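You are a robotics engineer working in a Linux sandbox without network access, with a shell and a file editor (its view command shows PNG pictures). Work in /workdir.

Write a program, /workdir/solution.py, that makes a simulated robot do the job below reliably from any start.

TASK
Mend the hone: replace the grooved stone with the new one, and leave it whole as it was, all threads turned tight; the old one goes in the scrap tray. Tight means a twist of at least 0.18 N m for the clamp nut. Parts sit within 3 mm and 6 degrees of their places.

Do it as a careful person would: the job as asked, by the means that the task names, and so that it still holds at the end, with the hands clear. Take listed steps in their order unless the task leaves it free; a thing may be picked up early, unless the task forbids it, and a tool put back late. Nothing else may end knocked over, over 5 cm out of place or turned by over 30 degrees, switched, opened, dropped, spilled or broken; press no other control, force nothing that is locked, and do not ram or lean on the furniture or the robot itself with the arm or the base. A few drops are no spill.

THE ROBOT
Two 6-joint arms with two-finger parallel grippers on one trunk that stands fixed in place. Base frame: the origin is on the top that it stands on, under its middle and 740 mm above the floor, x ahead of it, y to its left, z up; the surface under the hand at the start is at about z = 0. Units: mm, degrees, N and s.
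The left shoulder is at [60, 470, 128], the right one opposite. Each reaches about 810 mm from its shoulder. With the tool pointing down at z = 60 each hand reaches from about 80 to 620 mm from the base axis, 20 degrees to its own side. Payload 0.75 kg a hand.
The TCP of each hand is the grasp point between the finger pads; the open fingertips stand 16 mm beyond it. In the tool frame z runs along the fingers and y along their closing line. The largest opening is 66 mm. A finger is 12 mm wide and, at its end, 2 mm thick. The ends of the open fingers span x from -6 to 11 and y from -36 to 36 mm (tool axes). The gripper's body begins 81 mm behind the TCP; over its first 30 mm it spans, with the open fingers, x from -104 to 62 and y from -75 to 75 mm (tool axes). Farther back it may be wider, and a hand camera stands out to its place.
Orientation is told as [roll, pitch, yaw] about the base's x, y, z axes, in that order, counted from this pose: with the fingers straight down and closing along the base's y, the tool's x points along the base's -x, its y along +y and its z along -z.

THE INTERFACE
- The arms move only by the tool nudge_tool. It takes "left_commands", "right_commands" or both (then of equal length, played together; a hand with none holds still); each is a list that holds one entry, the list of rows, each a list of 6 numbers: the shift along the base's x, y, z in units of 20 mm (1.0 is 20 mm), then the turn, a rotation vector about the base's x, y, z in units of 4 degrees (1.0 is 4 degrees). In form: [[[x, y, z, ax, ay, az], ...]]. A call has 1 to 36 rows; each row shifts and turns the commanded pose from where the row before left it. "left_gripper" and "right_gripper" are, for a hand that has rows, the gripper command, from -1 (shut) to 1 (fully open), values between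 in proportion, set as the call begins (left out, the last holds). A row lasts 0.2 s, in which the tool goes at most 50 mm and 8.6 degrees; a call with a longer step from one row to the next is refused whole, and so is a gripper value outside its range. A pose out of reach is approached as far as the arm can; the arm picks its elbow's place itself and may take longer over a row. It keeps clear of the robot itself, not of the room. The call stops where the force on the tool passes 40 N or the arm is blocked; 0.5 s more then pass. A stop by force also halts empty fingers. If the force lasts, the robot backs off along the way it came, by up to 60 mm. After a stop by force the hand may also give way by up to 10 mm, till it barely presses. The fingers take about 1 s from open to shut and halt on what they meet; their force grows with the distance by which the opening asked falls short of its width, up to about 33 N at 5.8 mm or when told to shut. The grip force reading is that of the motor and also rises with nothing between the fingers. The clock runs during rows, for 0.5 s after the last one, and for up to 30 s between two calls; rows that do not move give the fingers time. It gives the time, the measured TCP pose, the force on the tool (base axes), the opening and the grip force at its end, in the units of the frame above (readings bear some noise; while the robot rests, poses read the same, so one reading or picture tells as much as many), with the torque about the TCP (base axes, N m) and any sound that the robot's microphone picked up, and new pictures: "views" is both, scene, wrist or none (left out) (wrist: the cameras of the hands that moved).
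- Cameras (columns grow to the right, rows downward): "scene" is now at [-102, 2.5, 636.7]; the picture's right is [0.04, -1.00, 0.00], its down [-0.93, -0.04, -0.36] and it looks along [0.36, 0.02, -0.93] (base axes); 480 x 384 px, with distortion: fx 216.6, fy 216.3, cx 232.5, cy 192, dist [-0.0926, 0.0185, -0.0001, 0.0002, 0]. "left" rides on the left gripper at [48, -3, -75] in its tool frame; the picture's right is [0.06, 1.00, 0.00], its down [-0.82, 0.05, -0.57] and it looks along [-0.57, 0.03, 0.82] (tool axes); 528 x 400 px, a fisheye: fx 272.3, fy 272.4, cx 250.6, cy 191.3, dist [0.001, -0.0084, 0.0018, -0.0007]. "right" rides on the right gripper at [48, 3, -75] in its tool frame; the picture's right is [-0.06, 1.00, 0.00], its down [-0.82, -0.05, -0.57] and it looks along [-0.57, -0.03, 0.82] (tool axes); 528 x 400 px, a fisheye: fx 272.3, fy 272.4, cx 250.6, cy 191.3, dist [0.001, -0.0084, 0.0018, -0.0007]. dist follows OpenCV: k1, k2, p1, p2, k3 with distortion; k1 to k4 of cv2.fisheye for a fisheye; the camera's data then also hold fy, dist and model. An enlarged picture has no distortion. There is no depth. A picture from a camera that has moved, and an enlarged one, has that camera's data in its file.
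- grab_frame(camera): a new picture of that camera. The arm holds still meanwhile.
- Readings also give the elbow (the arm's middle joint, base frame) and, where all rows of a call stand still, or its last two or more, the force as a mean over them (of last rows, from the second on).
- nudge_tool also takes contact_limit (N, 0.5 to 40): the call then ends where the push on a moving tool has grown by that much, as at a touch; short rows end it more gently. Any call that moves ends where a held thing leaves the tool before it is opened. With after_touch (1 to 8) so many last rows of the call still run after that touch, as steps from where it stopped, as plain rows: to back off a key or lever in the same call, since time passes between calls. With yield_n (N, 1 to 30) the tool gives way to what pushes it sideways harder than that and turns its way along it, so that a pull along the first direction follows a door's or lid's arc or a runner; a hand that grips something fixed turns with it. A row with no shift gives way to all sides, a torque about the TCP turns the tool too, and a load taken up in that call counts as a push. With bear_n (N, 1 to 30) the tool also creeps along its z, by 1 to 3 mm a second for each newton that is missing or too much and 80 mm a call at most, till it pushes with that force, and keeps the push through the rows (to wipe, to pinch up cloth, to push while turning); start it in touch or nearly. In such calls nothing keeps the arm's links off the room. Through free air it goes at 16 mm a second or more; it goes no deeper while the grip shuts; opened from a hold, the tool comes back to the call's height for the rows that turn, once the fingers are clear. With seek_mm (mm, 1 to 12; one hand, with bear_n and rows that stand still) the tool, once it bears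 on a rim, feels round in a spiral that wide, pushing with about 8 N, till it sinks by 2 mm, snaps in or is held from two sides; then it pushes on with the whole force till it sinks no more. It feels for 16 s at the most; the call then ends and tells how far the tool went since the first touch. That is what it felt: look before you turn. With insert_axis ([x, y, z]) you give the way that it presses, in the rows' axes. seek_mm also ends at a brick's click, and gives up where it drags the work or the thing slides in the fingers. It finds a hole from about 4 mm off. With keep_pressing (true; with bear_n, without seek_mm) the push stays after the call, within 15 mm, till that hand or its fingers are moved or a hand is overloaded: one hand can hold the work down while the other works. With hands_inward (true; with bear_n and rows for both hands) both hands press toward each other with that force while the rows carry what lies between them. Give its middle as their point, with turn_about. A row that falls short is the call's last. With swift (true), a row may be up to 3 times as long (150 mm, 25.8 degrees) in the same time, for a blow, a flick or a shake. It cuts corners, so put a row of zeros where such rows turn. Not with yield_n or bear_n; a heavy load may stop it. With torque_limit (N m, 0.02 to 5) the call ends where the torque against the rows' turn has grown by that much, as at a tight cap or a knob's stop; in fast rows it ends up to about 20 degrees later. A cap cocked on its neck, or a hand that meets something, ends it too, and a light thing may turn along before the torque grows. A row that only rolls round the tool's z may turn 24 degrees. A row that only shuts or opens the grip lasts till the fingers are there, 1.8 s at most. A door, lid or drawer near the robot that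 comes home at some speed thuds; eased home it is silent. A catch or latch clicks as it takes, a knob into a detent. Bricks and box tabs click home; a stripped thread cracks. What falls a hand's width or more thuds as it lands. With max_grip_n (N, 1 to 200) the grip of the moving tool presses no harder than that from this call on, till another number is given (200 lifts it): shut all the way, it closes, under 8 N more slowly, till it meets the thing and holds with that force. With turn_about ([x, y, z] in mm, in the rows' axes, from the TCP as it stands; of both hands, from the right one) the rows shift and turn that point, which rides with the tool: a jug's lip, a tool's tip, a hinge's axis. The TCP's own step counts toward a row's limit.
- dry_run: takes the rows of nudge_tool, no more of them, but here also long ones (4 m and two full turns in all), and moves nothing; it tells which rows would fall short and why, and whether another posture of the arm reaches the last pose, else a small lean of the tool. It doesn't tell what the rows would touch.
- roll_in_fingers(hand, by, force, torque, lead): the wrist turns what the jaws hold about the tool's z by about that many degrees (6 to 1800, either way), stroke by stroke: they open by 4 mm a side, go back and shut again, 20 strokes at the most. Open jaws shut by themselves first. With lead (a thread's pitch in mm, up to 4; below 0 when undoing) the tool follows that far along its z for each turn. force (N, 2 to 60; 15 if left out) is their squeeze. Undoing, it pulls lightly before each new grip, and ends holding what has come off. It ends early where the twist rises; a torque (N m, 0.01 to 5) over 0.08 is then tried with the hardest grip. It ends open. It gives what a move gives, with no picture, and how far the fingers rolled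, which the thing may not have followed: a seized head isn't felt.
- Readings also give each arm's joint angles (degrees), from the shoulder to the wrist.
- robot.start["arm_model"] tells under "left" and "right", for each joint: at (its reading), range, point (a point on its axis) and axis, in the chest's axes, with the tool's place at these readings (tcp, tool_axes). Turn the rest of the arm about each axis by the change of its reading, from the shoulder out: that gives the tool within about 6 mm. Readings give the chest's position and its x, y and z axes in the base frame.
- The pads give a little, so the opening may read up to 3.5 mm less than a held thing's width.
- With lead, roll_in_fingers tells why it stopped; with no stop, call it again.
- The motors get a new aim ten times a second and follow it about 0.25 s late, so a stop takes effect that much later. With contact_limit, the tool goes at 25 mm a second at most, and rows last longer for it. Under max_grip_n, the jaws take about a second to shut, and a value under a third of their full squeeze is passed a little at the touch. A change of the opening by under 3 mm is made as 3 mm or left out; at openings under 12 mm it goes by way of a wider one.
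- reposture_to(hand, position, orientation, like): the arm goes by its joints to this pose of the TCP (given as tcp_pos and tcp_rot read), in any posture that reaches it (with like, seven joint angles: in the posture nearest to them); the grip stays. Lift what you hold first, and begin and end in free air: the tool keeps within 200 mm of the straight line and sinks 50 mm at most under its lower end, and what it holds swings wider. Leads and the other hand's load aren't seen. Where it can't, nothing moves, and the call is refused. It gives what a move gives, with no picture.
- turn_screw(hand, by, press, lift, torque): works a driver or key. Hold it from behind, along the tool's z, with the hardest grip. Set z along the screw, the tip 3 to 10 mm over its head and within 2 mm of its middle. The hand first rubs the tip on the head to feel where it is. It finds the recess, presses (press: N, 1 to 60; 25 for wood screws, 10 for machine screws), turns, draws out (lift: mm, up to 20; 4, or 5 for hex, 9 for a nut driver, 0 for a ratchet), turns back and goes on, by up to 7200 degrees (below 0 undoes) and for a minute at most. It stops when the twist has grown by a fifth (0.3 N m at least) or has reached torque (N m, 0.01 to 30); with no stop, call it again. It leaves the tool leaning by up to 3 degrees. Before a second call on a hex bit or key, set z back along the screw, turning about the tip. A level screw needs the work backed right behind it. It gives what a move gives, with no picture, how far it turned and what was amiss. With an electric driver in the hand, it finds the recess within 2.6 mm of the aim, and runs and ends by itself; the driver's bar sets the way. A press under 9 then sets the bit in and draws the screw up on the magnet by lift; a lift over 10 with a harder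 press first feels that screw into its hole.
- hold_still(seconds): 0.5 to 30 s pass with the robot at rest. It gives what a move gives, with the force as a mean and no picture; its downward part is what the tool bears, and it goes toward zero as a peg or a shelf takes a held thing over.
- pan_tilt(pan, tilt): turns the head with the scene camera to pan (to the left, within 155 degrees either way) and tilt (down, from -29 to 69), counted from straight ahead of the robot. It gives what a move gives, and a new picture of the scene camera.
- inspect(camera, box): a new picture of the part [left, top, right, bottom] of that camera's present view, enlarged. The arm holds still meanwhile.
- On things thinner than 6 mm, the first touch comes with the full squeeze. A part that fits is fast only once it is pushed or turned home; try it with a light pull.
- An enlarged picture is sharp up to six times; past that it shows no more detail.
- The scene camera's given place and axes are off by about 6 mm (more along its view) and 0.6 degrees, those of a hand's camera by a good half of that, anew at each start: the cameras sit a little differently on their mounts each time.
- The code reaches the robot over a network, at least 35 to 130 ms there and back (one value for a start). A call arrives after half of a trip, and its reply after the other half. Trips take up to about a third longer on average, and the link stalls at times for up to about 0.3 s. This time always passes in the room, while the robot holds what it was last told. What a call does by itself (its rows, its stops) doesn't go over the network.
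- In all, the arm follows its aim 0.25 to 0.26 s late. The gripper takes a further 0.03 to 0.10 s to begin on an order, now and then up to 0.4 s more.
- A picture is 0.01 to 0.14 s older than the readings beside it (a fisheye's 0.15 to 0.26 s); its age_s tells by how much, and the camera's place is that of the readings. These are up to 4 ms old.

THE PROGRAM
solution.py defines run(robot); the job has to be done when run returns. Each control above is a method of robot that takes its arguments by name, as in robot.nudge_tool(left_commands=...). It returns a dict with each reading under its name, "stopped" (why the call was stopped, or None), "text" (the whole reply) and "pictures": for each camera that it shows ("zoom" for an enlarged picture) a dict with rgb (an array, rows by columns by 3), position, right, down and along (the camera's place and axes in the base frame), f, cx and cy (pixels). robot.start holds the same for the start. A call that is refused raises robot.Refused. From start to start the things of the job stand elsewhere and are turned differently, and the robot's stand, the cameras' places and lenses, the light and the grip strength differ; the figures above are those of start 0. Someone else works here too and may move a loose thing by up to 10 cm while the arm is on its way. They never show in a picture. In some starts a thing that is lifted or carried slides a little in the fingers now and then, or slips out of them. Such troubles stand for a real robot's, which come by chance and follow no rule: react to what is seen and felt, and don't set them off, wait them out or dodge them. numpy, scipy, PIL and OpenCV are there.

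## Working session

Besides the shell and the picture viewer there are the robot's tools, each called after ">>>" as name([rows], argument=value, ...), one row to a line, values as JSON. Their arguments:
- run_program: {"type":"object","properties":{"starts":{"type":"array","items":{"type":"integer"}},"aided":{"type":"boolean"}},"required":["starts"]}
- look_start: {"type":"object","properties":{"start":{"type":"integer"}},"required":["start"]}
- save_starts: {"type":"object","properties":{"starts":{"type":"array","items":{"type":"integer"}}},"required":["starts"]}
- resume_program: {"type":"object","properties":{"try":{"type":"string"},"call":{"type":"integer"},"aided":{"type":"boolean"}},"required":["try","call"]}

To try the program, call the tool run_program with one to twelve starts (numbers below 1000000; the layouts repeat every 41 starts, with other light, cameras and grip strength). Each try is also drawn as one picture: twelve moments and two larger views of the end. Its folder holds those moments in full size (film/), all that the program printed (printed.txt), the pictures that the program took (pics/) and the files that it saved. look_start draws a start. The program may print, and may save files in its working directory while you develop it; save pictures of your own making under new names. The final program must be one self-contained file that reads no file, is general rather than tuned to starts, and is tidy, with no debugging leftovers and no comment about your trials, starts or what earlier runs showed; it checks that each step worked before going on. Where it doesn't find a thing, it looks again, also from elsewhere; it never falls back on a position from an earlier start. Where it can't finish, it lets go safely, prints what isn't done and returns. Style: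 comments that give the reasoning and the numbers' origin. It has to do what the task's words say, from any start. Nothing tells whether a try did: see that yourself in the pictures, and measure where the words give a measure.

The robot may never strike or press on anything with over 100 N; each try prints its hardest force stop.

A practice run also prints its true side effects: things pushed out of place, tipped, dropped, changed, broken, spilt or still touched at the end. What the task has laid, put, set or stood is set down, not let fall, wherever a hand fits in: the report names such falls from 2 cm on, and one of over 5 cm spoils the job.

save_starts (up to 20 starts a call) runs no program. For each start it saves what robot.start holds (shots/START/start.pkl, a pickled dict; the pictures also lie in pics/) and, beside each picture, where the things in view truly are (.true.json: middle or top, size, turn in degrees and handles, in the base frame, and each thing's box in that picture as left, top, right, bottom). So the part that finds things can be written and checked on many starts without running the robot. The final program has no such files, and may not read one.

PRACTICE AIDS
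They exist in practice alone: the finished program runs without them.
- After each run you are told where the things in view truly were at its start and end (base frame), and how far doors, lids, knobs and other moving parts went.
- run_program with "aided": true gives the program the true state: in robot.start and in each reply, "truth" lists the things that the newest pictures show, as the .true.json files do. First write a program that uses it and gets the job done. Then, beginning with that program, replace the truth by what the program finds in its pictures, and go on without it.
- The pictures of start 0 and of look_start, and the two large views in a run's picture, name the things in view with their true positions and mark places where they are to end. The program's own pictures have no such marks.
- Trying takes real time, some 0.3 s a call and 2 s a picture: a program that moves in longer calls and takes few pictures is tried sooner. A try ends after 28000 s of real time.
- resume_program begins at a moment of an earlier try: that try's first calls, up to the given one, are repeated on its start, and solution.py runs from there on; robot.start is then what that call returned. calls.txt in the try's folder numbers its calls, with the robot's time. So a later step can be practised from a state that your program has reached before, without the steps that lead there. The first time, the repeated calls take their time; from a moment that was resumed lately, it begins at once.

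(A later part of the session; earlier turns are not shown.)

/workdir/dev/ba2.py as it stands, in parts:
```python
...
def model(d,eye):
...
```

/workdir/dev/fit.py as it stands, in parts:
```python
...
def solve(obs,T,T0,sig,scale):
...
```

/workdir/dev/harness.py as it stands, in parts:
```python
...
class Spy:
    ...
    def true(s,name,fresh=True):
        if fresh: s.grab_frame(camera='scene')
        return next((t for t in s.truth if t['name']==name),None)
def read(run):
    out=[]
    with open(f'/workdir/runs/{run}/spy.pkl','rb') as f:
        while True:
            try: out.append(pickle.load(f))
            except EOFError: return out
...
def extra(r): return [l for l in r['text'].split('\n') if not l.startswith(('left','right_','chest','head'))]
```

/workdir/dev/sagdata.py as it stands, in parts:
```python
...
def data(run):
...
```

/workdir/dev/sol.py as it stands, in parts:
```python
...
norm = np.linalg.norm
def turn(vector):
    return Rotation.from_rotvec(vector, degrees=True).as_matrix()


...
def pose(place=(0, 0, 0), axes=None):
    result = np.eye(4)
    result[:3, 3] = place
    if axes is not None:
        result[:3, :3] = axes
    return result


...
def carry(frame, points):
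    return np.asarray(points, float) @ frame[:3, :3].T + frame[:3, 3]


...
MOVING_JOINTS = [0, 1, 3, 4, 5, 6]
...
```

```bash
cd /workdir; cat > dev/t10.py <<'E'
from sagdata import *
np.set_printoptions(precision=2,suppress=True,linewidth=200)
def pts(model,q):
    chain=np.eye(4);P=[]
    for j,a in zip(MOVING_JOINTS,q):
        axis,point=np.array(model['axis'][j]),np.array(model['point'][j])
        P.append(carry(chain,point));r=turn(axis*(a-model['at'][j]));chain=chain@pose(point-r@point,r)
    return np.array(P)
import pickle
ALL={}
for s in (0,2,3,4,5,6,8,10):
    D=data(f'032_start{s}')
    for hand in('left','right'):
        rows=[]
        for d in D:
            if d['hand']!=hand or d['stop'] or len(d['rows'])<5 or d['opts'] and any('limit' in o or 'bear' in o for o in d['opts']): continue
            if np.abs(d['rows'][-2]).max()>1e-6: continue
            rel=np.linalg.solve(d['J'],d['rows'][-1]);way=-np.sign(rel)*(np.abs(rel)>0.04)
            if norm(d['rows'][:,:3].sum(0))<15: continue
            P=pts(d['model'],d['q']);u=d['tool'][:2,3]-P[0,:2];u/=norm(u);x=(P[:,:2]-P[1,:2])@u
            rows.append(np.r_[d['i'],d['lag']-rel,way,x[2],x[4],d['w'],norm(d['rows'][-5,:3]) if len(d['rows'])>5 else 0,d['tool'][2,3]])
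        ALL[s,hand]=np.array(rows)
pickle.dump(ALL,open('/tmp/sag.pkl','wb'))
for k in ((3,'right'),(10,'right'),(10,'left')):
    print(k);print(ALL[k])
E
cd dev; python3 t10.py
```

```text
(3, 'right')
[[  4.     0.04  12.72 -27.74  -0.    15.65   0.11   0.     1.    -1.     0.     1.     0.   224.58 476.42  65.9   24.42 299.3 ]
 [  5.     0.4    0.13  -3.33  -0.38   3.08   0.41   0.    -1.     1.    -0.     1.     0.   -87.73 199.83  65.9   28.69 306.6 ]
 [ 18.    -0.09  -0.63  -0.8    0.01  -0.04  -0.34  -0.    -0.    -0.    -0.    -0.    -0.   174.74 472.94  65.9    5.47 147.5 ]
 [ 21.    -0.24  -1.68  -0.42   0.2   -0.03  -0.25  -1.    -1.     1.     1.    -1.     1.   174.73 468.76  65.9    0.   120.7 ]
 [ 23.    -0.13  -0.13   0.07   0.09  -0.36  -0.23   0.     1.     1.     0.    -1.     0.   181.68 470.01  65.9    0.    91.5 ]
 [ 30.     0.03  -0.13  -0.13   0.02  -0.38  -0.1   -0.     1.     1.    -0.    -1.     0.   184.24 467.51  38.1    7.87  73.7 ]
 [113.    -0.04  -2.09  -0.57   0.14   0.2   -0.03   0.    -1.    -1.    -0.     1.     0.   179.09 470.    24.6    5.02 103.1 ]
 [116.     0.39   0.18  -0.9   -0.14   0.08   0.34   1.     1.     1.    -0.    -1.    -0.   212.25 498.31  24.6   23.02  58.2 ]
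 [118.     0.2    0.02  -0.62  -0.19   0.02   0.13   1.     1.     1.    -1.    -1.     0.   219.44 500.21  24.6    7.47  36.  ]
 [128.     0.08  -2.09  -0.69   0.04   0.09   0.11   0.    -1.    -1.    -0.     1.    -0.   215.68 502.84  38.7    8.81  58.6 ]
 [129.     0.01  -1.15  -0.57  -0.09  -0.01   0.39  -0.    -0.    -0.    -0.    -0.    -0.   186.37 478.86  65.6   29.95 104.5 ]
 [131.     0.05  -0.2   -0.29   0.02  -0.16   0.21  -0.     1.     1.     0.    -1.    -0.   189.74 477.63  51.8    7.12  83.7 ]
 [132.     0.08  -0.12  -0.3   -0.14  -0.22   0.2   -0.     1.     1.     0.    -1.    -0.   195.95 477.27  51.8    6.39  58.9 ]
 [134.     0.02  -2.11  -0.92  -0.05  -0.     0.38   0.    -1.    -1.    -0.     1.     0.   185.1  476.88  35.5    5.54 102.1 ]
 [137.     0.24   0.04  -0.61   0.03   0.15  -0.05   1.     1.     1.     0.    -1.    -0.   125.56 385.32  35.5   23.29  57.1 ]
 [139.     0.06   0.09  -0.8    0.05   0.11  -0.17   1.     1.     1.     0.    -1.     0.   138.56 386.06  35.5    6.38  31.3 ]
 [148.    -0.02  -1.62  -0.95   0.11   0.26  -0.2   -0.    -1.    -1.     0.     1.    -0.   127.5  388.57  50.6    8.84  58.6 ]
 [149.    -0.12   0.01  -1.88  -0.01   0.51  -0.14  -0.    -0.    -0.    -0.    -0.    -0.   251.3  551.24  65.6    8.38 104.7 ]
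 [151.     0.15   0.76  -2.23   0.04   0.76  -0.07   1.     1.     1.    -0.    -1.     0.   254.9  552.15  52.5   21.26  57.8 ]
 [156.    -0.02  -0.04  -1.06   0.12   0.38   0.04  -0.     1.     1.     0.    -1.    -0.   260.09 554.33  52.5    6.46  30.8 ]]
(10, 'right')
[[   4.      0.      0.26   -0.28   -0.      0.17    0.     -0.      1.     -1.      0.      1.      0.     54.8   341.55   66.1    29.1   317.7 ]
 [   5.     -0.08   -0.51    0.92    0.12    0.11    0.07    1.     -1.      1.     -0.      1.      1.    -92.37  188.82   66.1    25.23  324.6 ]
 [  18.      0.08   -0.35   -0.77    0.03   -0.32    0.01   -0.     -0.     -0.     -0.     -0.     -0.    171.57  468.52   66.1     4.66  138.9 ]
 [  21.     -0.18   -1.68    0.11    0.11   -0.51    0.02   -1.     -1.      1.      1.     -1.     -0.    171.56  464.68   66.1     0.    117.6 ]
 [  23.     -0.26   -0.16   -0.21   -0.03   -0.03    0.11   -1.      1.      1.      0.     -1.     -0.    178.13  463.78   66.1     0.     85.8 ]
 [  32.     -0.05   -0.11   -0.29   -0.      0.      0.09   -0.      1.      1.      0.     -1.     -0.    180.29  461.48   38.      6.11   70.8 ]
 [ 114.     -0.02   -1.48   -1.22    0.1     0.15    0.3     0.     -1.     -1.     -0.      1.      0.    171.56  460.8    24.8     5.02  101.9 ]
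 [ 117.      0.07    0.35   -0.6    -0.01   -0.2     0.13    1.      1.      1.     -0.     -1.      0.    105.21  359.35   24.8    23.11   56.5 ]
 [ 119.     -0.02    0.     -0.4     0.18    0.04    0.11   -0.      1.      1.      0.     -1.     -0.    120.59  361.45   24.8     6.3    30.1 ]
 [ 129.      0.03   -1.36   -1.05   -0.1     0.18    0.52    0.     -1.     -1.      0.      1.      0.    106.2   360.88   38.9     8.85   56.5 ]
 [ 130.      0.07   -0.19   -1.14    0.04   -0.02    0.34   -0.     -0.     -0.     -0.     -0.     -0.    179.86  471.09   65.9    28.89  103.6 ]
 [ 132.      0.21    0.01   -0.3     0.01   -0.26    0.32    1.      1.      1.      0.     -1.     -0.    187.96  474.4    51.8     7.22   80.1 ]
 [ 134.      0.1    -0.12   -0.33    0.13   -0.      0.39   -0.      1.      1.      0.     -1.     -0.    193.39  472.91   51.8     6.99   56.3 ]
 [ 137.     -0.02   -1.84   -1.16   -0.08    0.05    0.32    0.     -1.     -1.     -0.      1.      0.    182.44  473.66   35.5     5.71  101.2 ]
 [ 140.      0.24    0.02   -0.51   -0.02   -0.32    0.17    1.      1.      1.      0.     -1.     -0.    204.34  486.97   35.5    23.77   55.6 ]
 [ 142.      0.16   -0.22   -0.4    -0.09    0.2     0.44   -0.      1.      1.     -0.     -1.      0.    210.99  485.29   35.5     6.41   28.5 ]
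 [ 151.      0.05   -2.     -0.88    0.03    0.04    0.21    0.     -1.     -1.     -0.      1.      0.    203.94  485.87   50.6     8.82   53.2 ]
 [ 152.     -0.13   -0.19   -1.25    0.04    0.2     0.25   -0.     -0.     -0.     -0.     -0.     -0.    245.6   545.59   65.5     9.49  107.6 ]
 [ 154.     -0.12    0.18   -0.97    0.06   -0.01    0.41   -0.      1.      1.      0.     -1.     -0.    252.41  548.97   51.5    23.88   55.6 ]
 [ 157.      0.04   -0.08   -0.62   -0.04   -0.26    0.14    1.      1.      1.      0.     -1.     -0.    255.68  549.25   51.5     7.68   34.4 ]
 [ 160.     -0.29   -1.64   -1.93    0.15    0.53    0.06    0.     -0.     -1.     -0.      1.     -0.    250.59  550.36   35.6     3.1    92.  ]
 [ 163.     -0.43    0.16   -0.34   -0.03   -0.38   -0.28    1.      1.      1.     -0.     -1.     -0.     44.79  307.93   35.6    26.3    86.8 ]
 [ 165.     -0.26    0.08   -0.53   -0.07   -0.23    0.26   -1.      1.      1.     -0.     -1.      0.     62.65  306.28   35.6     6.87   52.5 ]
 [ 182.     -0.37   -0.99   -1.02   -0.      0.19    0.12   -1.     -1.     -1.     -0.      1.      0.     54.8   305.84   49.7     8.87   65.  ]
 [ 183.      0.9    -0.02   -1.11   -0.2    -0.11    1.33   -0.     -0.     -0.     -0.     -0.     -0.   -104.5   192.37   49.7    27.83  259.  ]
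 [ 219.      0.06   -0.18   -2.02   -0.12    0.72    0.24   -0.     -0.     -0.     -0.     -0.     -0.    188.8   481.47   65.5    28.86  103.  ]
 [ 221.      0.06    0.11   -0.8    -0.08   -0.13    0.46    1.      1.      1.      0.     -1.     -0.    201.94  486.95   65.5    18.53   64.6 ]
 [ 222.     -0.16    0.16   -0.93   -0.05    0.04    0.35   -1.      1.      1.      0.     -1.     -0.    205.52  484.48   65.5     6.84   44.  ]
 [ 224.     -0.14    0.25   -0.99   -0.13    0.15    0.44   -1.      1.      1.      0.     -1.     -0.    212.92  484.62   51.7     6.12   20.2 ]
 [ 226.     -0.15   -1.48   -2.2    -0.19    0.81    0.53    0.     -1.     -1.     -0.      1.      0.    192.97  484.46   35.5     5.62   94.2 ]
 [ 228.     -0.24    0.29   -1.35   -0.03    0.38    0.34   -0.      1.      1.      0.     -1.     -0.    183.3   472.96   35.5    27.77   94.8 ]]
(10, 'left')
[[   2.      0.48   -0.35    0.52   -0.23   -0.12    0.4    -1.     -1.      1.      0.      1.     -1.    -91.35  190.75   66.1    26.06  322.2 ]
 [   8.      0.09   -0.15   -0.91   -0.     -0.22   -0.23   -0.     -0.     -0.     -0.     -0.     -0.    103.76  394.69   66.1     3.23  142.4 ]
 [  11.     -0.01   -0.23   -0.03    0.28   -0.03   -0.05   -1.     -0.      1.      1.     -1.      1.    104.71  390.18   66.1    10.05  124.  ]
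 [  13.     -0.05   -0.03   -0.25    0.15   -0.22    0.21   -1.      1.      1.      1.     -1.     -0.    117.62  391.46   66.1    15.41   89.5 ]
 [  15.      0.02   -0.09   -0.23   -0.1    -0.11   -0.08   -0.      1.      1.     -1.     -1.      1.    125.95  391.87   66.1     0.     68.7 ]
 [  17.      0.51   -0.13   -0.77   -0.14   -0.1     0.67   -0.     -0.     -0.     -0.     -0.     -0.   -104.5   192.13   66.1    29.69  261.  ]
 [ 184.      0.29    0.1    -0.72   -0.22   -0.04    0.19   -0.     -0.     -0.     -0.     -0.     -0.    -98.2   183.11   66.1    27.42  116.3 ]
 [ 186.      0.05    0.52   -0.17    0.15   -0.41   -0.09    1.      1.      1.      1.     -1.     -0.    -72.15  184.62   66.1    17.66   72.2 ]
 [ 187.      0.03    0.34   -0.16    0.16   -0.26    0.11   -0.      1.      1.      1.     -1.     -0.    -56.    185.13   66.1     6.67   51.7 ]
 [ 189.      0.17    0.18   -0.      0.13   -0.22    0.48   -1.      1.      1.      1.     -1.     -0.    -32.3   184.38   52.      6.52   26.2 ]
 [ 192.      0.25   -0.88   -1.04   -0.25    0.16    0.55   -1.     -1.     -1.     -0.      1.      0.    -88.59  184.34   35.6     5.67   98.1 ]
 [ 194.      0.11   -0.01   -0.88    0.16    0.06   -0.13    1.      1.      1.      1.     -1.      0.    118.13  385.26   35.6    34.83   74.6 ]
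 [ 215.     -0.21   -1.85   -0.43    0.04   -0.      0.01   -1.     -1.     -1.      0.      1.     -0.    121.07  389.61   49.7     8.82   76.6 ]
 [ 216.     -0.08   -0.18   -0.33    0.11   -0.33   -0.12   -0.      1.      1.      0.     -1.     -0.    107.71  386.65   65.5     9.99  105.1 ]
 [ 218.     -0.42   -0.28   -0.9     0.02    0.09   -0.24   -0.     -0.     -0.     -0.     -0.     -0.   -106.01  190.62   65.5    29.6   259.9 ]]
```

```bash
cd /workdir/dev; python3 - <<'E'
from harness import *
import collections,re
C=collections.Counter()
for s in (0,2,3,4,5,6,8,10):
    L=[x for x in read(f'032_start{s}') if x[0]!='note']
    for i,(n,k,r) in enumerate(L):
        if n in('start','grab_frame','inspect'): continue
        e=extra(r)[1:]
        for l in e:
            key=(n,re.sub(r'-?[\d.]+','#',l)[:200]);C[key]+=1
            if s in(10,3,0) : print(s,i,n,l[:200])
for k,v in C.items(): print(v,k)
print(L[3][2]['text']); print(L[3][2].keys())
E
python3 sagdata.py 032_start10 150 235
```

```text
0 4 nudge_tool right joints allow a turn about the tool's z of: [120.0, -220.0]
0 5 nudge_tool right joints allow a turn about the tool's z of: [160.0, -180.0]
0 18 nudge_tool right joints allow a turn about the tool's z of: [180.0, -170.0]
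0 21 nudge_tool right joints allow a turn about the tool's z of: [180.0, -160.0]
0 23 nudge_tool right joints allow a turn about the tool's z of: [180.0, -160.0]
0 25 nudge_tool right joints allow a turn about the tool's z of: [180.0, -160.0]
0 26 nudge_tool right joints allow a turn about the tool's z of: [180.0, -160.0]
0 27 nudge_tool right joints allow a turn about the tool's z of: [180.0, -160.0]
0 28 nudge_tool right joints allow a turn about the tool's z of: [180.0, -160.0]
0 29 nudge_tool right joints allow a turn about the tool's z of: [180.0, -160.0]
0 30 nudge_tool right joints allow a turn about the tool's z of: [180.0, -160.0]
0 31 nudge_tool right joints allow a turn about the tool's z of: [10.0, -330.0]
0 32 nudge_tool right joints allow a turn about the tool's z of: [10.0, -330.0]
0 33 nudge_tool right joints allow a turn about the tool's z of: [10.0, -330.0]
0 34 nudge_tool right joints allow a turn about the tool's z of: [10.0, -330.0]
0 35 nudge_tool right joints allow a turn about the tool's z of: [220.0, -120.0]
0 36 nudge_tool right joints allow a turn about the tool's z of: [220.0, -120.0]
0 37 nudge_tool right joints allow a turn about the tool's z of: [220.0, -120.0]
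0 38 nudge_tool right joints allow a turn about the tool's z of: [220.0, -120.0]
0 39 nudge_tool right joints allow a turn about the tool's z of: [10.0, -330.0]
0 40 nudge_tool right joints allow a turn about the tool's z of: [10.0, -330.0]
0 41 nudge_tool right joints allow a turn about the tool's z of: [10.0, -330.0]
0 42 nudge_tool right joints allow a turn about the tool's z of: [220.0, -120.0]
0 43 nudge_tool right joints allow a turn about the tool's z of: [220.0, -120.0]
0 44 nudge_tool right joints allow a turn about the tool's z of: [220.0, -120.0]
0 45 nudge_tool right joints allow a turn about the tool's z of: [220.0, -120.0]
0 46 nudge_tool right joints allow a turn about the tool's z of: [10.0, -330.0]
0 47 nudge_tool right joints allow a turn about the tool's z of: [10.0, -330.0]
0 48 nudge_tool right joints allow a turn about the tool's z of: [10.0, -330.0]
0 49 nudge_tool right joints allow a turn about the tool's z of: [220.0, -120.0]
0 50 nudge_tool right joints allow a turn about the tool's z of: [220.0, -120.0]
0 51 nudge_tool right joints allow a turn about the tool's z of: [220.0, -120.0]
0 52 nudge_tool right joints allow a turn about the tool's z of: [220.0, -120.0]
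0 53 nudge_tool right joints allow a turn about the tool's z of: [10.0, -330.0]
0 54 nudge_tool right joints allow a turn about the tool's z of: [10.0, -330.0]
0 55 nudge_tool right joints allow a turn about the tool's z of: [10.0, -330.0]
0 56 nudge_tool right joints allow a turn about the tool's z of: [10.0, -330.0]
0 57 nudge_tool right joints allow a turn about the tool's z of: [10.0, -330.0]
0 58 nudge_tool right joints allow a turn about the tool's z of: [10.0, -330.0]
0 59 nudge_tool right joints allow a turn about the tool's z of: [220.0, -120.0]
0 60 nudge_tool right joints allow a turn about the tool's z of: [220.0, -120.0]
0 61 nudge_tool right joints allow a turn about the tool's z of: [220.0, -120.0]
0 62 nudge_tool right joints allow a turn about the tool's z of: [220.0, -120.0]
0 63 nudge_tool right joints allow a turn about the tool's z of: [10.0, -330.0]
0 64 nudge_tool right joints allow a turn about the tool's z of: [10.0, -330.0]
0 65 nudge_tool right joints allow a turn about the tool's z of: [220.0, -120.0]
0 66 nudge_tool right joints allow a turn about the tool's z of: [220.0, -120.0]
0 67 nudge_tool right joints allow a turn about the tool's z of: [220.0, -120.0]
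0 68 nudge_tool right joints allow a turn about the tool's z of: [220.0, -120.0]
0 69 nudge_tool right joints allow a turn about the tool's z of: [10.0, -330.0]
0 70 nudge_tool right joints allow a turn about the tool's z of: [10.0, -330.0]
0 71 nudge_tool right joints allow a turn about the tool's z of: [220.0, -120.0]
0 72 nudge_tool right joints allow a turn about the tool's z of: [220.0, -120.0]
0 73 nudge_tool right joints allow a turn about the tool's z of: [220.0, -120.0]
0 74 nudge_tool right joints allow a turn about the tool's z of: [220.0, -120.0]
0 75 nudge_tool right joints allow a turn about the tool's z of: [10.0, -330.0]
0 76 nudge_tool right joints allow a turn about the tool's z of: [10.0, -330.0]
0 77 nudge_tool right joints allow a turn about the tool's z of: [10.0, -330.0]
0 78 nudge_tool right joints allow a turn about the tool's z of: [10.0, -330.0]
0 79 nudge_tool right joints allow a turn about the tool's z of: [10.0, -330.0]
0 80 nudge_tool right joints allow a turn about the tool's z of: [10.0, -330.0]
0 81 nudge_tool right joints allow a turn about the tool's z of: [10.0, -330.0]
0 82 nudge_tool right joints allow a turn about the tool's z of: [220.0, -120.0]
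0 83 nudge_tool right joints allow a turn about the tool's z of: [220.0, -120.0]
0 84 nudge_tool right joints allow a turn about the tool's z of: [220.0, -120.0]
0 85 nudge_tool right joints allow a turn about the tool's z of: [220.0, -120.0]
0 86 nudge_tool right joints allow a turn about the tool's z of: [10.0, -330.0]
0 87 nudge_tool right joints allow a turn about the tool's z of: [10.0, -330.0]
0 88 nudge_tool right joints allow a turn about the tool's z of: [220.0, -120.0]
0 89 nudge_tool right joints allow a turn about the tool's z of: [220.0, -120.0]
0 90 nudge_tool right joints allow a turn about the tool's z of: [220.0, -120.0]
0 91 nudge_tool right joints allow a turn about the tool's z of: [220.0, -120.0]
0 92 nudge_tool right joints allow a turn about the tool's z of: [10.0, -330.0]
0 93 nudge_tool right joints allow a turn about the tool's z of: [10.0, -330.0]
0 94 nudge_tool right joints allow a turn about the tool's z of: [10.0, -330.0]
0 95 nudge_tool right joints allow a turn about the tool's z of: [10.0, -330.0]
0 96 nudge_tool right joints allow a turn about the tool's z of: [220.0, -120.0]
0 97 nudge_tool right joints allow a turn about the tool's z of: [220.0, -120.0]
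0 98 nudge_tool right joints allow a turn about the tool's z of: [220.0, -120.0]
0 99 nudge_tool right joints allow a turn about the tool's z of: [220.0, -120.0]
0 100 nudge_tool right joints allow a turn about the tool's z of: [10.0, -330.0]
0 101 nudge_tool right joints allow a turn about the tool's z of: [10.0, -330.0]
0 102 nudge_tool right joints allow a turn about the tool's z of: [10.0, -330.0]
0 103 nudge_tool right joints allow a turn about the tool's z of: [10.0, -330.0]
0 104 nudge_tool right joints allow a turn about the tool's z of: [220.0, -120.0]
0 105 nudge_tool right joints allow a turn about the tool's z of: [220.0, -120.0]
0 106 nudge_tool right joints allow a turn about the tool's z of: [220.0, -120.0]
0 107 nudge_tool right joints allow a turn about the tool's z of: [220.0, -120.0]
0 108 nudge_tool right joints allow a turn about the tool's z of: [10.0, -330.0]
0 109 nudge_tool right joints allow a turn about the tool's z of: [10.0, -330.0]
0 110 nudge_tool right joints allow a turn about the tool's z of: [10.0, -330.0]
0 111 nudge_tool right joints allow a turn about the tool's z of: [10.0, -330.0]
0 112 nudge_tool right joints allow a turn about the tool's z of: [10.0, -330.0]
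0 113 nudge_tool right joints allow a turn about the tool's z of: [10.0, -330.0]
0 114 nudge_tool right joints allow a turn about the tool's z of: [220.0, -120.0]
0 115 nudge_tool right joints allow a turn about the tool's z of: [220.0, -120.0]
0 116 nudge_tool right joints allow a turn about the tool's z of: [220.0, -120.0]
0 117 nudge_tool right joints allow a turn about the tool's z of: [180.0, -160.0]
0 119 nudge_tool right joints allow a turn about the tool's z of: [190.0, -150.0]
0 121 nudge_tool right joints allow a turn about the tool's z of: [190.0, -160.0]
0 122 nudge_tool right joints allow a turn about the tool's z of: [190.0, -160.0]
0 123 nudge_tool right joints allow a turn about the tool's z of: [190.0, -160.0]
0 124 nudge_tool right joints allow a turn about the tool's z of: [190.0, -160.0]
0 125 nudge_tool right joints allow a turn about the tool's z of: [190.0, -160.0]
0 126 nudge_tool right joints allow a turn about the tool's z of: [190.0, -160.0]
0 127 nudge_tool right joints allow a turn about the tool's z of: [190.0, -160.0]
0 128 nudge_tool right joints allow a turn about the tool's z of: [190.0, -160.0]
0 129 nudge_tool right joints allow a turn about the tool's z of: [190.0, -160.0]
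0 130 nudge_tool right joints allow a turn about the tool's z of: [190.0, -160.0]
0 131 nudge_tool right joints allow a turn about the tool's z of: [190.0, -160.0]
0 132 nudge_tool right joints allow a turn about the tool's z of: [180.0, -160.0]
0 134 nudge_tool right joints allow a turn about the tool's z of: [180.0, -160.0]
0 135 nudge_tool right joints allow a turn about the tool's z of: [180.0, -160.0]
0 136 nudge_tool right joints allow a turn about the tool's z of: [180.0, -160.0]
0 137 nudge_tool right joints allow a turn about the tool's z of: [180.0, -50.0]
0 138 nudge_tool right joints allow a turn about the tool's z of: [180.0, -50.0]
0 139 nudge_tool right joints allow a turn about the tool's z of: [180.0, -160.0]
0 142 nudge_tool right joints allow a turn about the tool's z of: [190.0, -150.0]
0 144 nudge_tool right joints allow a turn about the tool's z of: [190.0, -150.0]
0 145 nudge_tool right joints allow a turn about the tool's z of: [190.0, -150.0]
0 146 nudge_tool right joints allow a turn about the tool's z of: [190.0, -150.0]
0 147 nudge_tool right joints allow a turn about the tool's z of: [190.0, -150.0]
0 148 nudge_tool right joints allow a turn about the tool's z of: [190.0, -150.0]
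0 149 nudge_tool right joints allow a turn about the tool's z of: [190.0, -150.0]
0 150 nudge_tool right joints allow a turn about the tool's z of: [190.0, -150.0]
0 151 nudge_tool right joints allow a turn about the tool's z of: [190.0, -150.0]
0 152 nudge_tool right joints allow a turn about the tool's z of: [190.0, -150.0]
0 153 nudge_tool right joints allow a turn about the tool's z of: [190.0, -150.0]
0 154 nudge_tool right joints allow a turn about the tool's z of: [190.0, -150.0]
0 155 nudge_tool right joints allow a turn about the tool's z of: [180.0, -170.0]
0 157 nudge_tool right joints allow a turn about the tool's z of: [180.0, -80.0]
0 158 nudge_tool right joints allow a turn about the tool's z of: [180.0, -80.0]
0 159 nudge_tool right joints allow a turn about the tool's z of: [180.0, -80.0]
0 160 nudge_tool right joints allow a turn about the tool's z of: [180.0, -80.0]
0 161 nudge_tool right joints allow a turn about the tool's z of: [180.0, -80.0]
0 162 nudge_tool right joints allow a turn about the tool's z of: [180.0, -80.0]
0 163 nudge_tool right joints allow a turn about the tool's z of: [180.0, -80.0]
0 164 nudge_tool right joints allow a turn about the tool's z of: [180.0, -80.0]
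0 165 nudge_tool right joints allow a turn about the tool's z of: [180.0, -80.0]
0 166 nudge_tool right joints allow a turn about the tool's z of: [180.0, -170.0]
0 169 nudge_tool right joints allow a turn about the tool's z of: [160.0, -190.0]
0 171 nudge_tool right joints allow a turn about the tool's z of: [160.0, -190.0]
0 172 nudge_tool right joints allow a turn about the tool's z of: [160.0, -190.0]
0 173 nudge_tool right joints allow a turn about the tool's z of: [160.0, -190.0]
0 174 nudge_tool right joints allow a turn about the tool's z of: [160.0, -190.0]
0 175 nudge_tool right joints allow a turn about the tool's z of: [160.0, -190.0]
0 176 nudge_tool right joints allow a turn about the tool's z of: [160.0, -190.0]
0 177 nudge_tool right joints allow a turn about the tool's z of: [160.0, -190.0]
0 178 nudge_tool right joints allow a turn about the tool's z of: [160.0, -190.0]
0 179 nudge_tool right joints allow a turn about the tool's z of: [160.0, -190.0]
0 180 nudge_tool right joints allow a turn about the tool's z of: [160.0, -190.0]
0 181 nudge_tool right joints allow a turn about the tool's z of: [160.0, -190.0]
0 182 nudge_tool right joints allow a turn about the tool's z of: [160.0, -190.0]
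0 183 nudge_tool right joints allow a turn about the tool's z of: [160.0, -190.0]
0 184 nudge_tool right joints allow a turn about the tool's z of: [160.0, -190.0]
0 185 nudge_tool right joints allow a turn about the tool's z of: [160.0, -190.0]
0 186 nudge_tool right joints allow a turn about the tool's z of: [160.0, -190.0]
0 187 nudge_tool right joints allow a turn about the tool's z of: [160.0, -190.0]
0 188 nudge_tool right joints allow a turn about the tool's z of: [160.0, -180.0]
3 4 nudge_tool right hand out of reach, approached as far as the arm can: row 2 (row 2: joint 5 at its end (1 is at the shoulder); short by 18.0 mm and 0.0 degrees)
3 4 nudge_tool right joints allow a turn about the tool's z of: [110.0, -230.0]
3 5 nudge_tool right joints allow a turn about the tool's z of: [160.0, -180.0]
3 18 nudge_tool right joints allow a turn about the tool's z of: [180.0, -160.0]
3 21 nudge_tool right joints allow a turn about the tool's z of: [180.0, -160.0]
3 23 nudge_tool right joints allow a turn about the tool's z of: [180.0, -160.0]
3 25 nudge_tool right joints allow a turn about the tool's z of: [180.0, -160.0]
3 26 nudge_tool right joints allow a turn about the tool's z of: [180.0, -160.0]
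3 27 nudge_tool right joints allow a turn about the tool's z of: [180.0, -160.0]
3 28 nudge_tool right joints allow a turn about the tool's z of: [180.0, -160.0]
3 29 nudge_tool right joints allow a turn about the tool's z of: [10.0, -330.0]
3 30 nudge_tool right joints allow a turn about the tool's z of: [10.0, -330.0]
3 31 nudge_tool right joints allow a turn about the tool's z of: [20.0, -330.0]
3 32 nudge_tool right joints allow a turn about the tool's z of: [10.0, -330.0]
3 33 nudge_tool right joints allow a turn about the tool's z of: [10.0, -330.0]
3 34 nudge_tool right joints allow a turn about the tool's z of: [20.0, -330.0]
3 35 nudge_tool right joints allow a turn about the tool's z of: [10.0, -330.0]
3 36 nudge_tool right joints allow a turn about the tool's z of: [10.0, -330.0]
3 37 nudge_tool right joints allow a turn about the tool's z of: [330.0, -10.0]
3 38 nudge_tool right joints allow a turn about the tool's z of: [330.0, -10.0]
3 39 nudge_tool right joints allow a turn about the tool's z of: [330.0, -10.0]
3 40 nudge_tool right joints allow a turn about the tool's z of: [330.0, -10.0]
3 41 nudge_tool right joints allow a turn about the tool's z of: [10.0, -330.0]
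3 42 nudge_tool right joints allow a turn about the tool's z of: [20.0, -330.0]
3 43 nudge_tool right joints allow a turn about the tool's z of: [20.0, -330.0]
3 44 nudge_tool right joints allow a turn about the tool's z of: [330.0, -10.0]
< truncated lines 186-437 >
...the tool's z of: [190.0, -160.0]
10 176 nudge_tool right joints allow a turn about the tool's z of: [190.0, -160.0]
10 177 nudge_tool right joints allow a turn about the tool's z of: [190.0, -160.0]
10 178 nudge_tool right joints allow a turn about the tool's z of: [190.0, -160.0]
10 179 nudge_tool right joints allow a turn about the tool's z of: [190.0, -160.0]
10 180 nudge_tool right joints allow a turn about the tool's z of: [190.0, -160.0]
10 181 nudge_tool right joints allow a turn about the tool's z of: [190.0, -160.0]
10 182 nudge_tool right joints allow a turn about the tool's z of: [190.0, -160.0]
10 183 nudge_tool right joints allow a turn about the tool's z of: [160.0, -180.0]
10 210 nudge_tool the left tool went since the first touch: [0.4, 0.0, -7.7]
10 210 nudge_tool stopped in row 3 (left hand): it sank and bears again, or is held from two sides; the commanded pose is now the measured one
10 219 nudge_tool right joints allow a turn about the tool's z of: [190.0, -150.0]
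10 221 nudge_tool right joints allow a turn about the tool's z of: [190.0, -150.0]
10 222 nudge_tool right joints allow a turn about the tool's z of: [190.0, -150.0]
10 224 nudge_tool right joints allow a turn about the tool's z of: [190.0, -150.0]
10 225 nudge_tool right joints allow a turn about the tool's z of: [190.0, -150.0]
10 226 nudge_tool right joints allow a turn about the tool's z of: [190.0, -150.0]
10 228 nudge_tool right joints allow a turn about the tool's z of: [180.0, -170.0]
10 229 nudge_tool right joints allow a turn about the tool's z of: [180.0, -170.0]
10 230 nudge_tool right joints allow a turn about the tool's z of: [180.0, -170.0]
10 231 nudge_tool right joints allow a turn about the tool's z of: [180.0, -170.0]
10 232 nudge_tool right joints allow a turn about the tool's z of: [180.0, -170.0]
10 233 nudge_tool right joints allow a turn about the tool's z of: [180.0, -170.0]
10 236 nudge_tool right joints allow a turn about the tool's z of: [180.0, -170.0]
10 237 nudge_tool right joints allow a turn about the tool's z of: [180.0, -170.0]
10 238 nudge_tool right joints allow a turn about the tool's z of: [180.0, -170.0]
10 239 nudge_tool right joints allow a turn about the tool's z of: [180.0, -170.0]
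10 240 nudge_tool right joints allow a turn about the tool's z of: [180.0, -170.0]
10 241 nudge_tool right joints allow a turn about the tool's z of: [180.0, -170.0]
10 244 nudge_tool right joints allow a turn about the tool's z of: [180.0, -170.0]
10 245 nudge_tool right joints allow a turn about the tool's z of: [180.0, -170.0]
10 246 nudge_tool right joints allow a turn about the tool's z of: [180.0, -70.0]
10 246 nudge_tool the right tool went since the first touch: [-0.8, -3.7, -23.3]
10 246 nudge_tool stopped in row 3 (right hand): it sank and bears again, or is held from two sides; the commanded pose is now the measured one
10 248 nudge_tool right joints allow a turn about the tool's z of: [180.0, -70.0]
1065 ('nudge_tool', "right joints allow a turn about the tool's z of: [#, #]")
3 ('nudge_tool', 'right hand out of reach, approached as far as the arm can: row # (row #: joint # at its end (# is at the shoulder); short by # mm and # degrees)')
6 ('nudge_tool', 'the left tool went since the first touch: [#, #, #]')
5 ('nudge_tool', 'stopped in row # (left hand): it sank and bears again, or is held from two sides; the commanded pose is now the measured one')
4 ('nudge_tool', 'the right tool went since the first touch: [#, #, #]')
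3 ('nudge_tool', 'stopped in row # (right hand): it sank and bears again, or is held from two sides; the commanded pose is now the measured one')
2 ('nudge_tool', 'stopped in row # (left hand): the torque grew by the amount asked; the commanded pose is now the measured one')
1 ('nudge_tool', 'stopped in row # (right hand): the torque grew by the amount asked; the commanded pose is now the measured one')
1 ('nudge_tool', "right hand out of reach, approached as far as the arm can: row # (row #: the arm would meet the robot's body; short by # mm and # degrees)")
t: 4.6
left_tcp_pos: [248.6, 431.7, 322.1]
left_tcp_rot: [-0.3, -0.4, 0.0]
left_ft_force: [0.7, 0.6, 2.2]
left_torque: [0.03, -0.04, 0.03]
left_gripper_width: 66.1
left_gripper_force: 0.1
left_joint angles: [11.2, -28.6, 0.0, 98.7, 0.2, 109.4, 11.3]
left_elbow: [-29.0, 488.0, 419.9]
right_tcp_pos: [395.3, -469.6, 203.5]
right_tcp_rot: [0.0, 0.8, 0.0]
right_ft_force: [0.7, 0.7, 0.3]
right_torque: [0.01, 0.07, 0.0]
right_gripper_width: 66.1
right_gripper_force: 0.0
right_joint angles: [0.1, -3.8, 0.0, 99.2, 0.0, 85.4, 0.1]
right_elbow: [99.0, -469.9, 431.1]
chest position: [-0.1, 0.2, 128.0]
chest axes: [[1.0, 0.0, 0.0], [0.0, 1.0, 0.0], [0.0, 0.0, 1.0]]
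head pan, tilt: [2.7, 68.8]
dict_keys(['stopped', 'text', 't', 'left_tcp_pos', 'left_tcp_rot', 'left_ft_force', 'left_torque', 'left_gripper_width', 'left_gripper_force', 'left_joint angles', 'left_elbow', 'right_tcp_pos', 'right_tcp_rot', 'right_ft_force', 'right_torque', 'right_gripper_width', 'right_gripper_force', 'right_joint angles', 'right_elbow', 'chest position', 'chest axes', 'head pan, tilt', 'truth', 'pictures'])
150 r 1 [204.  -8.  19.] q [ 72.  33.  82.   1.  65. -18.] dq [0. 0. 0. 0. 0. 0.] lag [ 0.14 -0.91 -0.91 -0.07  0.08  0.24] w51 
151 r 7 [205.  -6.  53.] q [ 72.  31.  79.   1.  70. -17.] dq [ 0.  -2.4 -3.1 -0.1  5.3  0.2] lag [ 0.05 -1.27 -0.39  0.03 -0.04  0.21] w51 
152 r 14 [ 94.  76. 108.] q [86. 42. 48.  1. 89. -3.] dq [ 13.6  11.6 -31.    0.3  19.1  14. ] lag [-0.13 -0.19 -1.25  0.04  0.2   0.25] w66 
154 r 6 [94. 75. 56.] q [86. 44. 54.  1. 82. -4.] dq [ 0.   2.2  5.9  0.  -7.  -0.6] lag [-0.12 -0.64 -1.34  0.06  0.07  0.41] w52 
155 r 4 [94. 78. 57.] q [86. 44. 54.  2. 82. -4.] dq [ 0.   0.  -0.3  0.1 -0.4  0.3] lag [-0.06 -0.94 -1.13 -0.1   0.43  0.34] w52 
156 r 4 [94. 77. 58.] q [86. 44. 54.  1. 82. -4.] dq [ 0.  -0.2  0.2 -0.1  0.1 -0.1] lag [-0.05 -0.93 -1.26 -0.05  0.43  0.29] w52 
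157 r 6 [93. 76. 34.] q [86. 46. 56.  1. 79. -4.] dq [ 0.1  1.3  2.2  0.  -3.2  0.1] lag [-0.12 -1.05 -0.93 -0.04 -0.1   0.14] w52 
158 r 4 [93. 76. 34.] q [86. 45. 57.  1. 78. -4.] dq [ 0.  -0.2  0.5 -0.1 -0.5 -0.2] lag [-0.14 -0.94 -1.3   0.03  0.27  0.24] w52 
159 r 1 [95. 77. 34.] q [86. 45. 57.  1. 78. -4.] dq [-0.2  0.   0.   0.1 -0.1 -0.2] lag [ 0.05 -1.1  -1.   -0.06  0.11  0.45] w36 
160 r 15 [95. 75. 92.] q [86. 44. 48.  1. 89. -4.] dq [ 0.  -1.5 -8.4 -0.2 11.   0.3] lag [-0.29 -1.64 -1.64  0.15  0.33  0.06] w36 
163 r 19 [   2. -164.   87.] q [100.  -3. 122.   2.  60. -16.] dq [ 13.9 -46.6  73.    0.5 -28.6 -11.9] lag [-0.58 -0.62 -0.68 -0.02 -0.26 -0.28] w36 
165 r 8 [   8. -170.   52.] q [ 99.   1. 125.   2.  55. -17.] dq [-0.8  3.4  3.6 -0.1 -5.6 -1.1] lag [-0.09 -0.82 -0.83 -0.06 -0.03  0.25] w36 
166 r 4 [   6. -171.   53.] q [ 99.   1. 125.   2.  55. -16.] dq [0.4 0.  0.  0.  0.2 0.5] lag [-0.09 -0.78 -0.91 -0.07 -0.1   0.17] w36 
167 r 5 [   6. -169.   50.] q [ 99.   1. 125.   1.  54. -16.] dq [ 0.1  0.5  0.  -0.2 -0.6  0.3] lag [-0.11 -1.01 -0.75  0.15 -0.03 -0.03] w36 
168 r 4 [   5. -169.   49.] q [100.   1. 125.   2.  54. -16.] dq [ 0.1  0.   0.2  0.1 -0.5 -0.1] lag [-0.2  -0.7  -0.67  0.06 -0.14  0.04] w36 
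169 r 5 [   6. -169.   46.] q [100.   1. 126.   1.  53. -16.] dq [ 0.   0.3  0.2 -0.2 -0.5  0.3] lag [-0.2  -0.74 -0.71  0.21 -0.12 -0.25] w36 
170 r 5 [   5. -169.   44.] q [100.   2. 126.   2.  53. -16.] dq [ 0.1  0.4  0.2  0.3 -0.6 -0.3] lag [-0.22 -0.8  -0.74 -0.03 -0.1   0.07] w36 
171 r 5 [   6. -169.   41.] q [100.   2. 126.   1.  52. -16.] dq [ 0.   0.4  0.2 -0.2 -0.5  0.1] lag [-0.23 -0.82 -0.68  0.21 -0.07 -0.19] w36 
172 r 5 [   5. -169.   38.] q [100.   3. 126.   2.  52. -16.] dq [ 0.   0.4  0.2  0.3 -0.6 -0.4] lag [-0.16 -0.97 -0.65 -0.15 -0.04  0.31] w36 
173 r 5 [   5. -169.   37.] q [100.   3. 126.   2.  51. -16.] dq [-0.1  0.   0.3 -0.1 -0.6  0. ] lag [-0.14 -0.59 -0.81 -0.12  0.05  0.31] w36 
174 r 5 [   5. -170.   33.] q [100.   3. 127.   2.  51. -16.] dq [ 0.   0.3  0.3 -0.1 -0.3  0.2] lag [-0.21 -0.68 -0.94  0.1   0.02  0.  ] w36 
175 r 5 [   6. -169.   30.] q [100.   4. 127.   1.  50. -16.] dq [ 0.1  0.7  0.  -0.1 -0.6  0.2] lag [-0.14 -0.93 -0.8   0.12  0.04 -0.04] w36 
176 r 4 [   5. -169.   28.] q [100.   4. 127.   1.  50. -16.] dq [ 0.1  0.4  0.   0.  -0.5  0.2] lag [-0.29 -1.03 -0.64  0.13 -0.02 -0.2 ] w36 
177 r 4 [   4. -169.   26.] q [100.   4. 127.   2.  49. -16.] dq [ 0.   0.   0.4  0.3 -0.6 -0.4] lag [-0.3  -0.68 -0.85 -0.1   0.09  0.05] w36 
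178 r 5 [   4. -169.   26.] q [100.   4. 127.   2.  49. -16.] dq [ 0.   0.1  0.  -0.1 -0.3  0.2] lag [-0.29 -0.39 -0.75 -0.04 -0.08 -0.1 ] w36 
179 r 6 [   4. -168.   26.] q [100.   4. 127.   2.  49. -16.] dq [ 0.1  0.   0.  -0.1 -0.1  0.2] lag [-0.31 -0.03 -0.6   0.06 -0.45 -0.29] w36 
180 r 4 [   4. -168.   26.] q [100.   4. 127.   1.  49. -15.] dq [ 0.  -0.1  0.  -0.2  0.   0.3] lag [-0.29 -0.74 -0.85  0.18 -0.07 -0.25] w36 
181 r 1 [   4. -168.   26.] q [100.   4. 127.   2.  49. -16.] dq [ 0.   0.   0.   0.3  0.  -0.2] lag [-0.27 -0.8  -0.77 -0.07 -0.14 -0.06] w50 
182 r 7 [   4. -166.   65.] q [100.  -1. 124.   1.  56. -15.] dq [ 0.  -4.9 -3.  -0.3  7.   0.2] lag [-0.25 -0.12 -0.69  0.    0.04  0.11] w50 
183 r 35 [ 248. -434.  259.] q [ 11. -31. 113.   0.  98.  11.] dq [-88.9 -30.3 -11.2  -1.2  42.8  26.2] lag [ 0.9  -0.02 -1.11 -0.2  -0.11  1.33] w50 
184 l 25 [121. 292. 116.] q [ 67. -30. 140.   4.  69.  -0.] dq [ 55.3   1.2  27.3   4.1 -29.5 -11.6] lag [ 0.29  0.1  -0.72 -0.22 -0.04  0.19] w66 
186 l 8 [102. 288.  72.] q [ 73. -25. 146.   4.  59.  10.] dq [  6.2   5.1   5.9   0.2 -10.   10.3] lag [-0.07  0.04 -0.66  0.01 -0.32 -0.09] w66 
187 l 6 [102. 287.  52.] q [ 73. -22. 148.   5.  53.   9.] dq [ 0.   3.1  2.3  0.4 -5.7 -0.6] lag [ 0.03 -0.13 -0.66 -0.01 -0.16  0.11] w66 
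189 l 7 [107. 290.  26.] q [ 72. -17. 151.   5.  46.   8.] dq [-1.5  4.5  2.8  0.5 -6.9 -1.3] lag [ 0.26 -0.24 -0.5  -0.04 -0.13  0.49] w52 
190 l 4 [106. 290.  26.] q [ 72. -18. 151.   5.  46.   8.] dq [ 0.  -0.2  0.2  0.  -0.1  0. ] lag [ 0.43 -0.25 -0.66 -0.21  0.08  0.89] w52 
191 l 1 [106. 291.  26.] q [ 72. -18. 151.   5.  46.   8.] dq [ 0.1  0.  -0.1 -0.1  0.3  0.5] lag [ 0.24 -0.2  -0.61  0.05 -0.11  0.21] w36 
192 l 16 [111. 292.  98.] q [ 70. -28. 142.   4.  66.   9.] dq [ -1.5 -10.6  -8.7  -1.   19.4   0.5] lag [ 0.39 -0.47 -0.54 -0.25  0.07  0.55] w36 
194 l 16 [91. 84. 75.] q [ 84.  12. 106.   4.  63.  -3.] dq [ 13.6  39.6 -36.8  -0.2  -3.2 -12.2] lag [-0.04 -0.4  -1.4  -0.    0.16 -0.13] w36 
195 l 4 [93. 76. 72.] q [ 83.  12. 105.   4.  62.  -4.] dq [-0.3  0.9 -0.9  0.1 -1.2 -1. ] lag [-0.07 -0.57 -0.67  0.08  0.07  0.16] w36 
196 l 4 [93. 77. 72.] q [ 83.  12. 105.   4.  62.  -4.] dq [0.  0.  0.1 0.  0.  0.2] lag [-0.12 -0.67 -0.37  0.13 -0.14  0.03] w36 
197 l 4 [94. 78. 71.] q [ 83.  12. 105.   4.  62.  -4.] dq [-0.4  0.   0.2  0.5  0.1 -0.2] lag [ 0.28 -0.74 -0.31 -0.27 -0.14  0.3 ] w36 
198 l 4 [94. 78. 71.] q [ 83.  12. 105.   4.  62.  -4.] dq [ 0.2  0.   0.1 -0.4  0.   0.5] lag [ 0.16 -0.85 -0.18 -0.08 -0.25 -0.13] w36 
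199 l 4 [94. 80. 69.] q [ 83.  12. 105.   4.  61.  -4.] dq [ 0.   0.   0.4  0.1 -0.2 -0.5] lag [ 0.22 -0.89 -0.49 -0.08 -0.15  0.18] w36 
200 l 4 [92. 78. 71.] q [ 83.  12. 105.   4.  61.  -4.] dq [ 0.2  0.  -0.3  0.  -0.1  0.1] lag [ 0.12 -0.96 -0.15 -0.22 -0.15  0.28] w36 
202 l 4 [92. 81. 69.] q [ 83.  12. 106.   4.  62.  -4.] dq [ 0.   0.   0.4  0.   0.3 -0.1] lag [ 0.09 -0.84 -0.62 -0.26 -0.18  0.41] w36 
203 l 4 [93. 80. 70.] q [ 83.  12. 105.   4.  62.  -4.] dq [ 0.   0.  -0.3 -0.2  0.   0.6] lag [ 0.1  -0.8  -0.61 -0.09 -0.13  0.04] w36 
204 l 4 [93. 79. 70.] q [ 83.  12. 105.   4.  61.  -4.] dq [ 0.   0.  -0.1  0.1 -0.2 -0.5] lag [ 0.06 -0.75 -0.56 -0.06  0.01  0.21] w36 
205 l 4 [93. 79. 70.] q [ 83.  12. 105.   4.  62.  -4.] dq [0.  0.  0.  0.  0.2 0.2] lag [ 0.07 -0.74 -0.53 -0.12 -0.13  0.21] w36 
206 l 6 [93. 79. 58.] q [ 83.  14. 106.   4.  60.  -4.] dq [ 0.   1.2  1.   0.  -2.   0. ] lag [ 0.12 -0.95 -0.59 -0.   -0.05  0.11] w36 
207 l 4 [92. 77. 53.] q [ 84.  14. 106.   4.  59.  -4.] dq [ 0.2  0.8 -0.3  0.1 -0.5  0.3] lag [-0.02 -0.87 -0.71  0.05 -0.08 -0.19] w36 
208 l 4 [92. 77. 54.] q [ 84.  14. 106.   4.  59.  -4.] dq [ 0.   0.  -0.1  0.   0.2 -0.1] lag [-0.05 -0.92 -0.57 -0.   -0.35 -0.38] w36 
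209 l 4 [92. 77. 54.] q [ 84.  14. 106.   4.  59.  -4.] dq [-0.1  0.   0.1  0.1  0.  -0.4] lag [ 0.04 -0.97 -0.55 -0.11 -0.47 -0.07] w36 
210 l 3 [93. 77. 41.] q [ 83.  15. 108.   5.  56.  -4.] dq [-0.3  0.7  1.8  0.4 -3.6 -0.3] lag [ 0.33 -1.76 -2.28 -0.59  3.12  0.34] w36 STOP
212 l 4 [93. 77. 41.] q [ 83.  15. 108.   5.  56.  -4.] dq [0. 0. 0. 0. 0. 0.] lag [ 0.07 -0.9  -0.6  -0.17 -0.34 -0.  ] w36 
214 l 1 [94. 75. 41.] q [ 83.  15. 108.   4.  55.  -4.] dq [ 0.1  0.   0.  -0.3 -0.5  0.3] lag [-0.06 -0.87 -0.55  0.16  0.02 -0.41] w50 
215 l 7 [96. 73. 77.] q [ 83.  12. 104.   4.  61.  -4.] dq [-0.2 -3.  -3.3 -0.3  6.1  0. ] lag [-0.1  -1.25 -0.    0.04 -0.27  0.01] w50 
216 l 7 [ 95.  80. 105.] q [ 83.   9. 102.   4.  67.  -3.] dq [-0.1 -2.7 -2.2 -0.2  6.   0.8] lag [-0.08 -0.85 -0.66  0.11 -0.05 -0.12] w66 
218 l 26 [248. 429. 260.] q [ 12. -32. 113.  -0.  98.  12.] dq [-70.6 -40.9  10.8  -4.   30.8  15.5] lag [-0.42 -0.28 -0.9   0.02  0.09 -0.24] w66 
219 r 32 [199. -11. 103.] q [ 73.  27.  76.   1.  78. -17.] dq [ 61.7  58.1 -37.1   1.2 -20.8 -28.1] lag [ 0.06 -0.18 -2.02 -0.12  0.72  0.24] w66 
221 r 8 [201.  -6.  65.] q [ 73.  30.  78.   1.  72. -18.] dq [ 0.   3.2  2.3 -0.2 -5.3 -0.9] lag [-0.08 -0.66 -1.1  -0.08  0.05  0.46] w66 
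222 r 6 [202.  -8.  44.] q [ 72.  31.  81.   1.  69. -18.] dq [-0.1  0.9  2.5  0.1 -3.7  0.1] lag [-0.04 -0.56 -1.33 -0.05  0.32  0.35] w66 
224 r 7 [203.  -7.  20.] q [ 72.  33.  82.   1.  65. -18.] dq [-0.1  1.9  1.6  0.  -3.7  0. ] lag [-0.03 -0.46 -1.38 -0.14  0.4   0.45] w52 
225 r 1 [203.  -7.  20.] q [ 72.  33.  82.   1.  65. -18.] dq [ 0.   0.   0.   0.  -0.2  0.1] lag [-0.06 -0.46 -1.39 -0.07  0.53  0.29] w36 
226 r 17 [203.  -8.  94.] q [ 72.  28.  76.   1.  77. -18.] dq [-0.1 -5.  -6.4 -0.1 11.9  0. ] lag [-0.15 -0.71 -1.85 -0.18  0.6   0.53] w36 
228 r 9 [94.  3. 95.] q [85. 26. 80.  1. 75. -4.] dq [13.1 -2.3  3.7  0.2 -2.1 13.6] lag [-0.24 -0.45 -1.74 -0.04  0.59  0.35] w36 
229 r 5 [94.  2. 85.] q [85. 26. 80.  1. 74. -5.] dq [-0.1  0.6  1.   0.  -1.1 -0.2] lag [-0.25 -0.4  -1.67  0.14  0.4   0.24] w36 
230 r 4 [94.  3. 85.] q [85. 26. 80.  2. 73. -5.] dq [ 0.   0.  -0.1  0.2 -0.3  0. ] lag [-0.22 -0.34 -1.69 -0.01  0.6   0.41] w36 
231 r 4 [94.  2. 84.] q [85. 26. 80.  2. 74. -5.] dq [ 0.   0.2  0.   0.   0.3 -0.1] lag [-0.22 -0.5  -1.65 -0.1   0.42  0.46] w36 
232 r 4 [94.  2. 84.] q [85. 26. 80.  1. 73. -4.] dq [ 0.   0.   0.  -0.1 -0.2  0.2] lag [-0.2  -0.47 -1.67  0.03  0.54  0.37] w36 
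233 r 4 [94.  2. 84.] q [85. 26. 80.  1. 73. -4.] dq [0.  0.  0.  0.  0.1 0. ] lag [-0.16 -0.46 -1.66 -0.04  0.53  0.31] w36 
```

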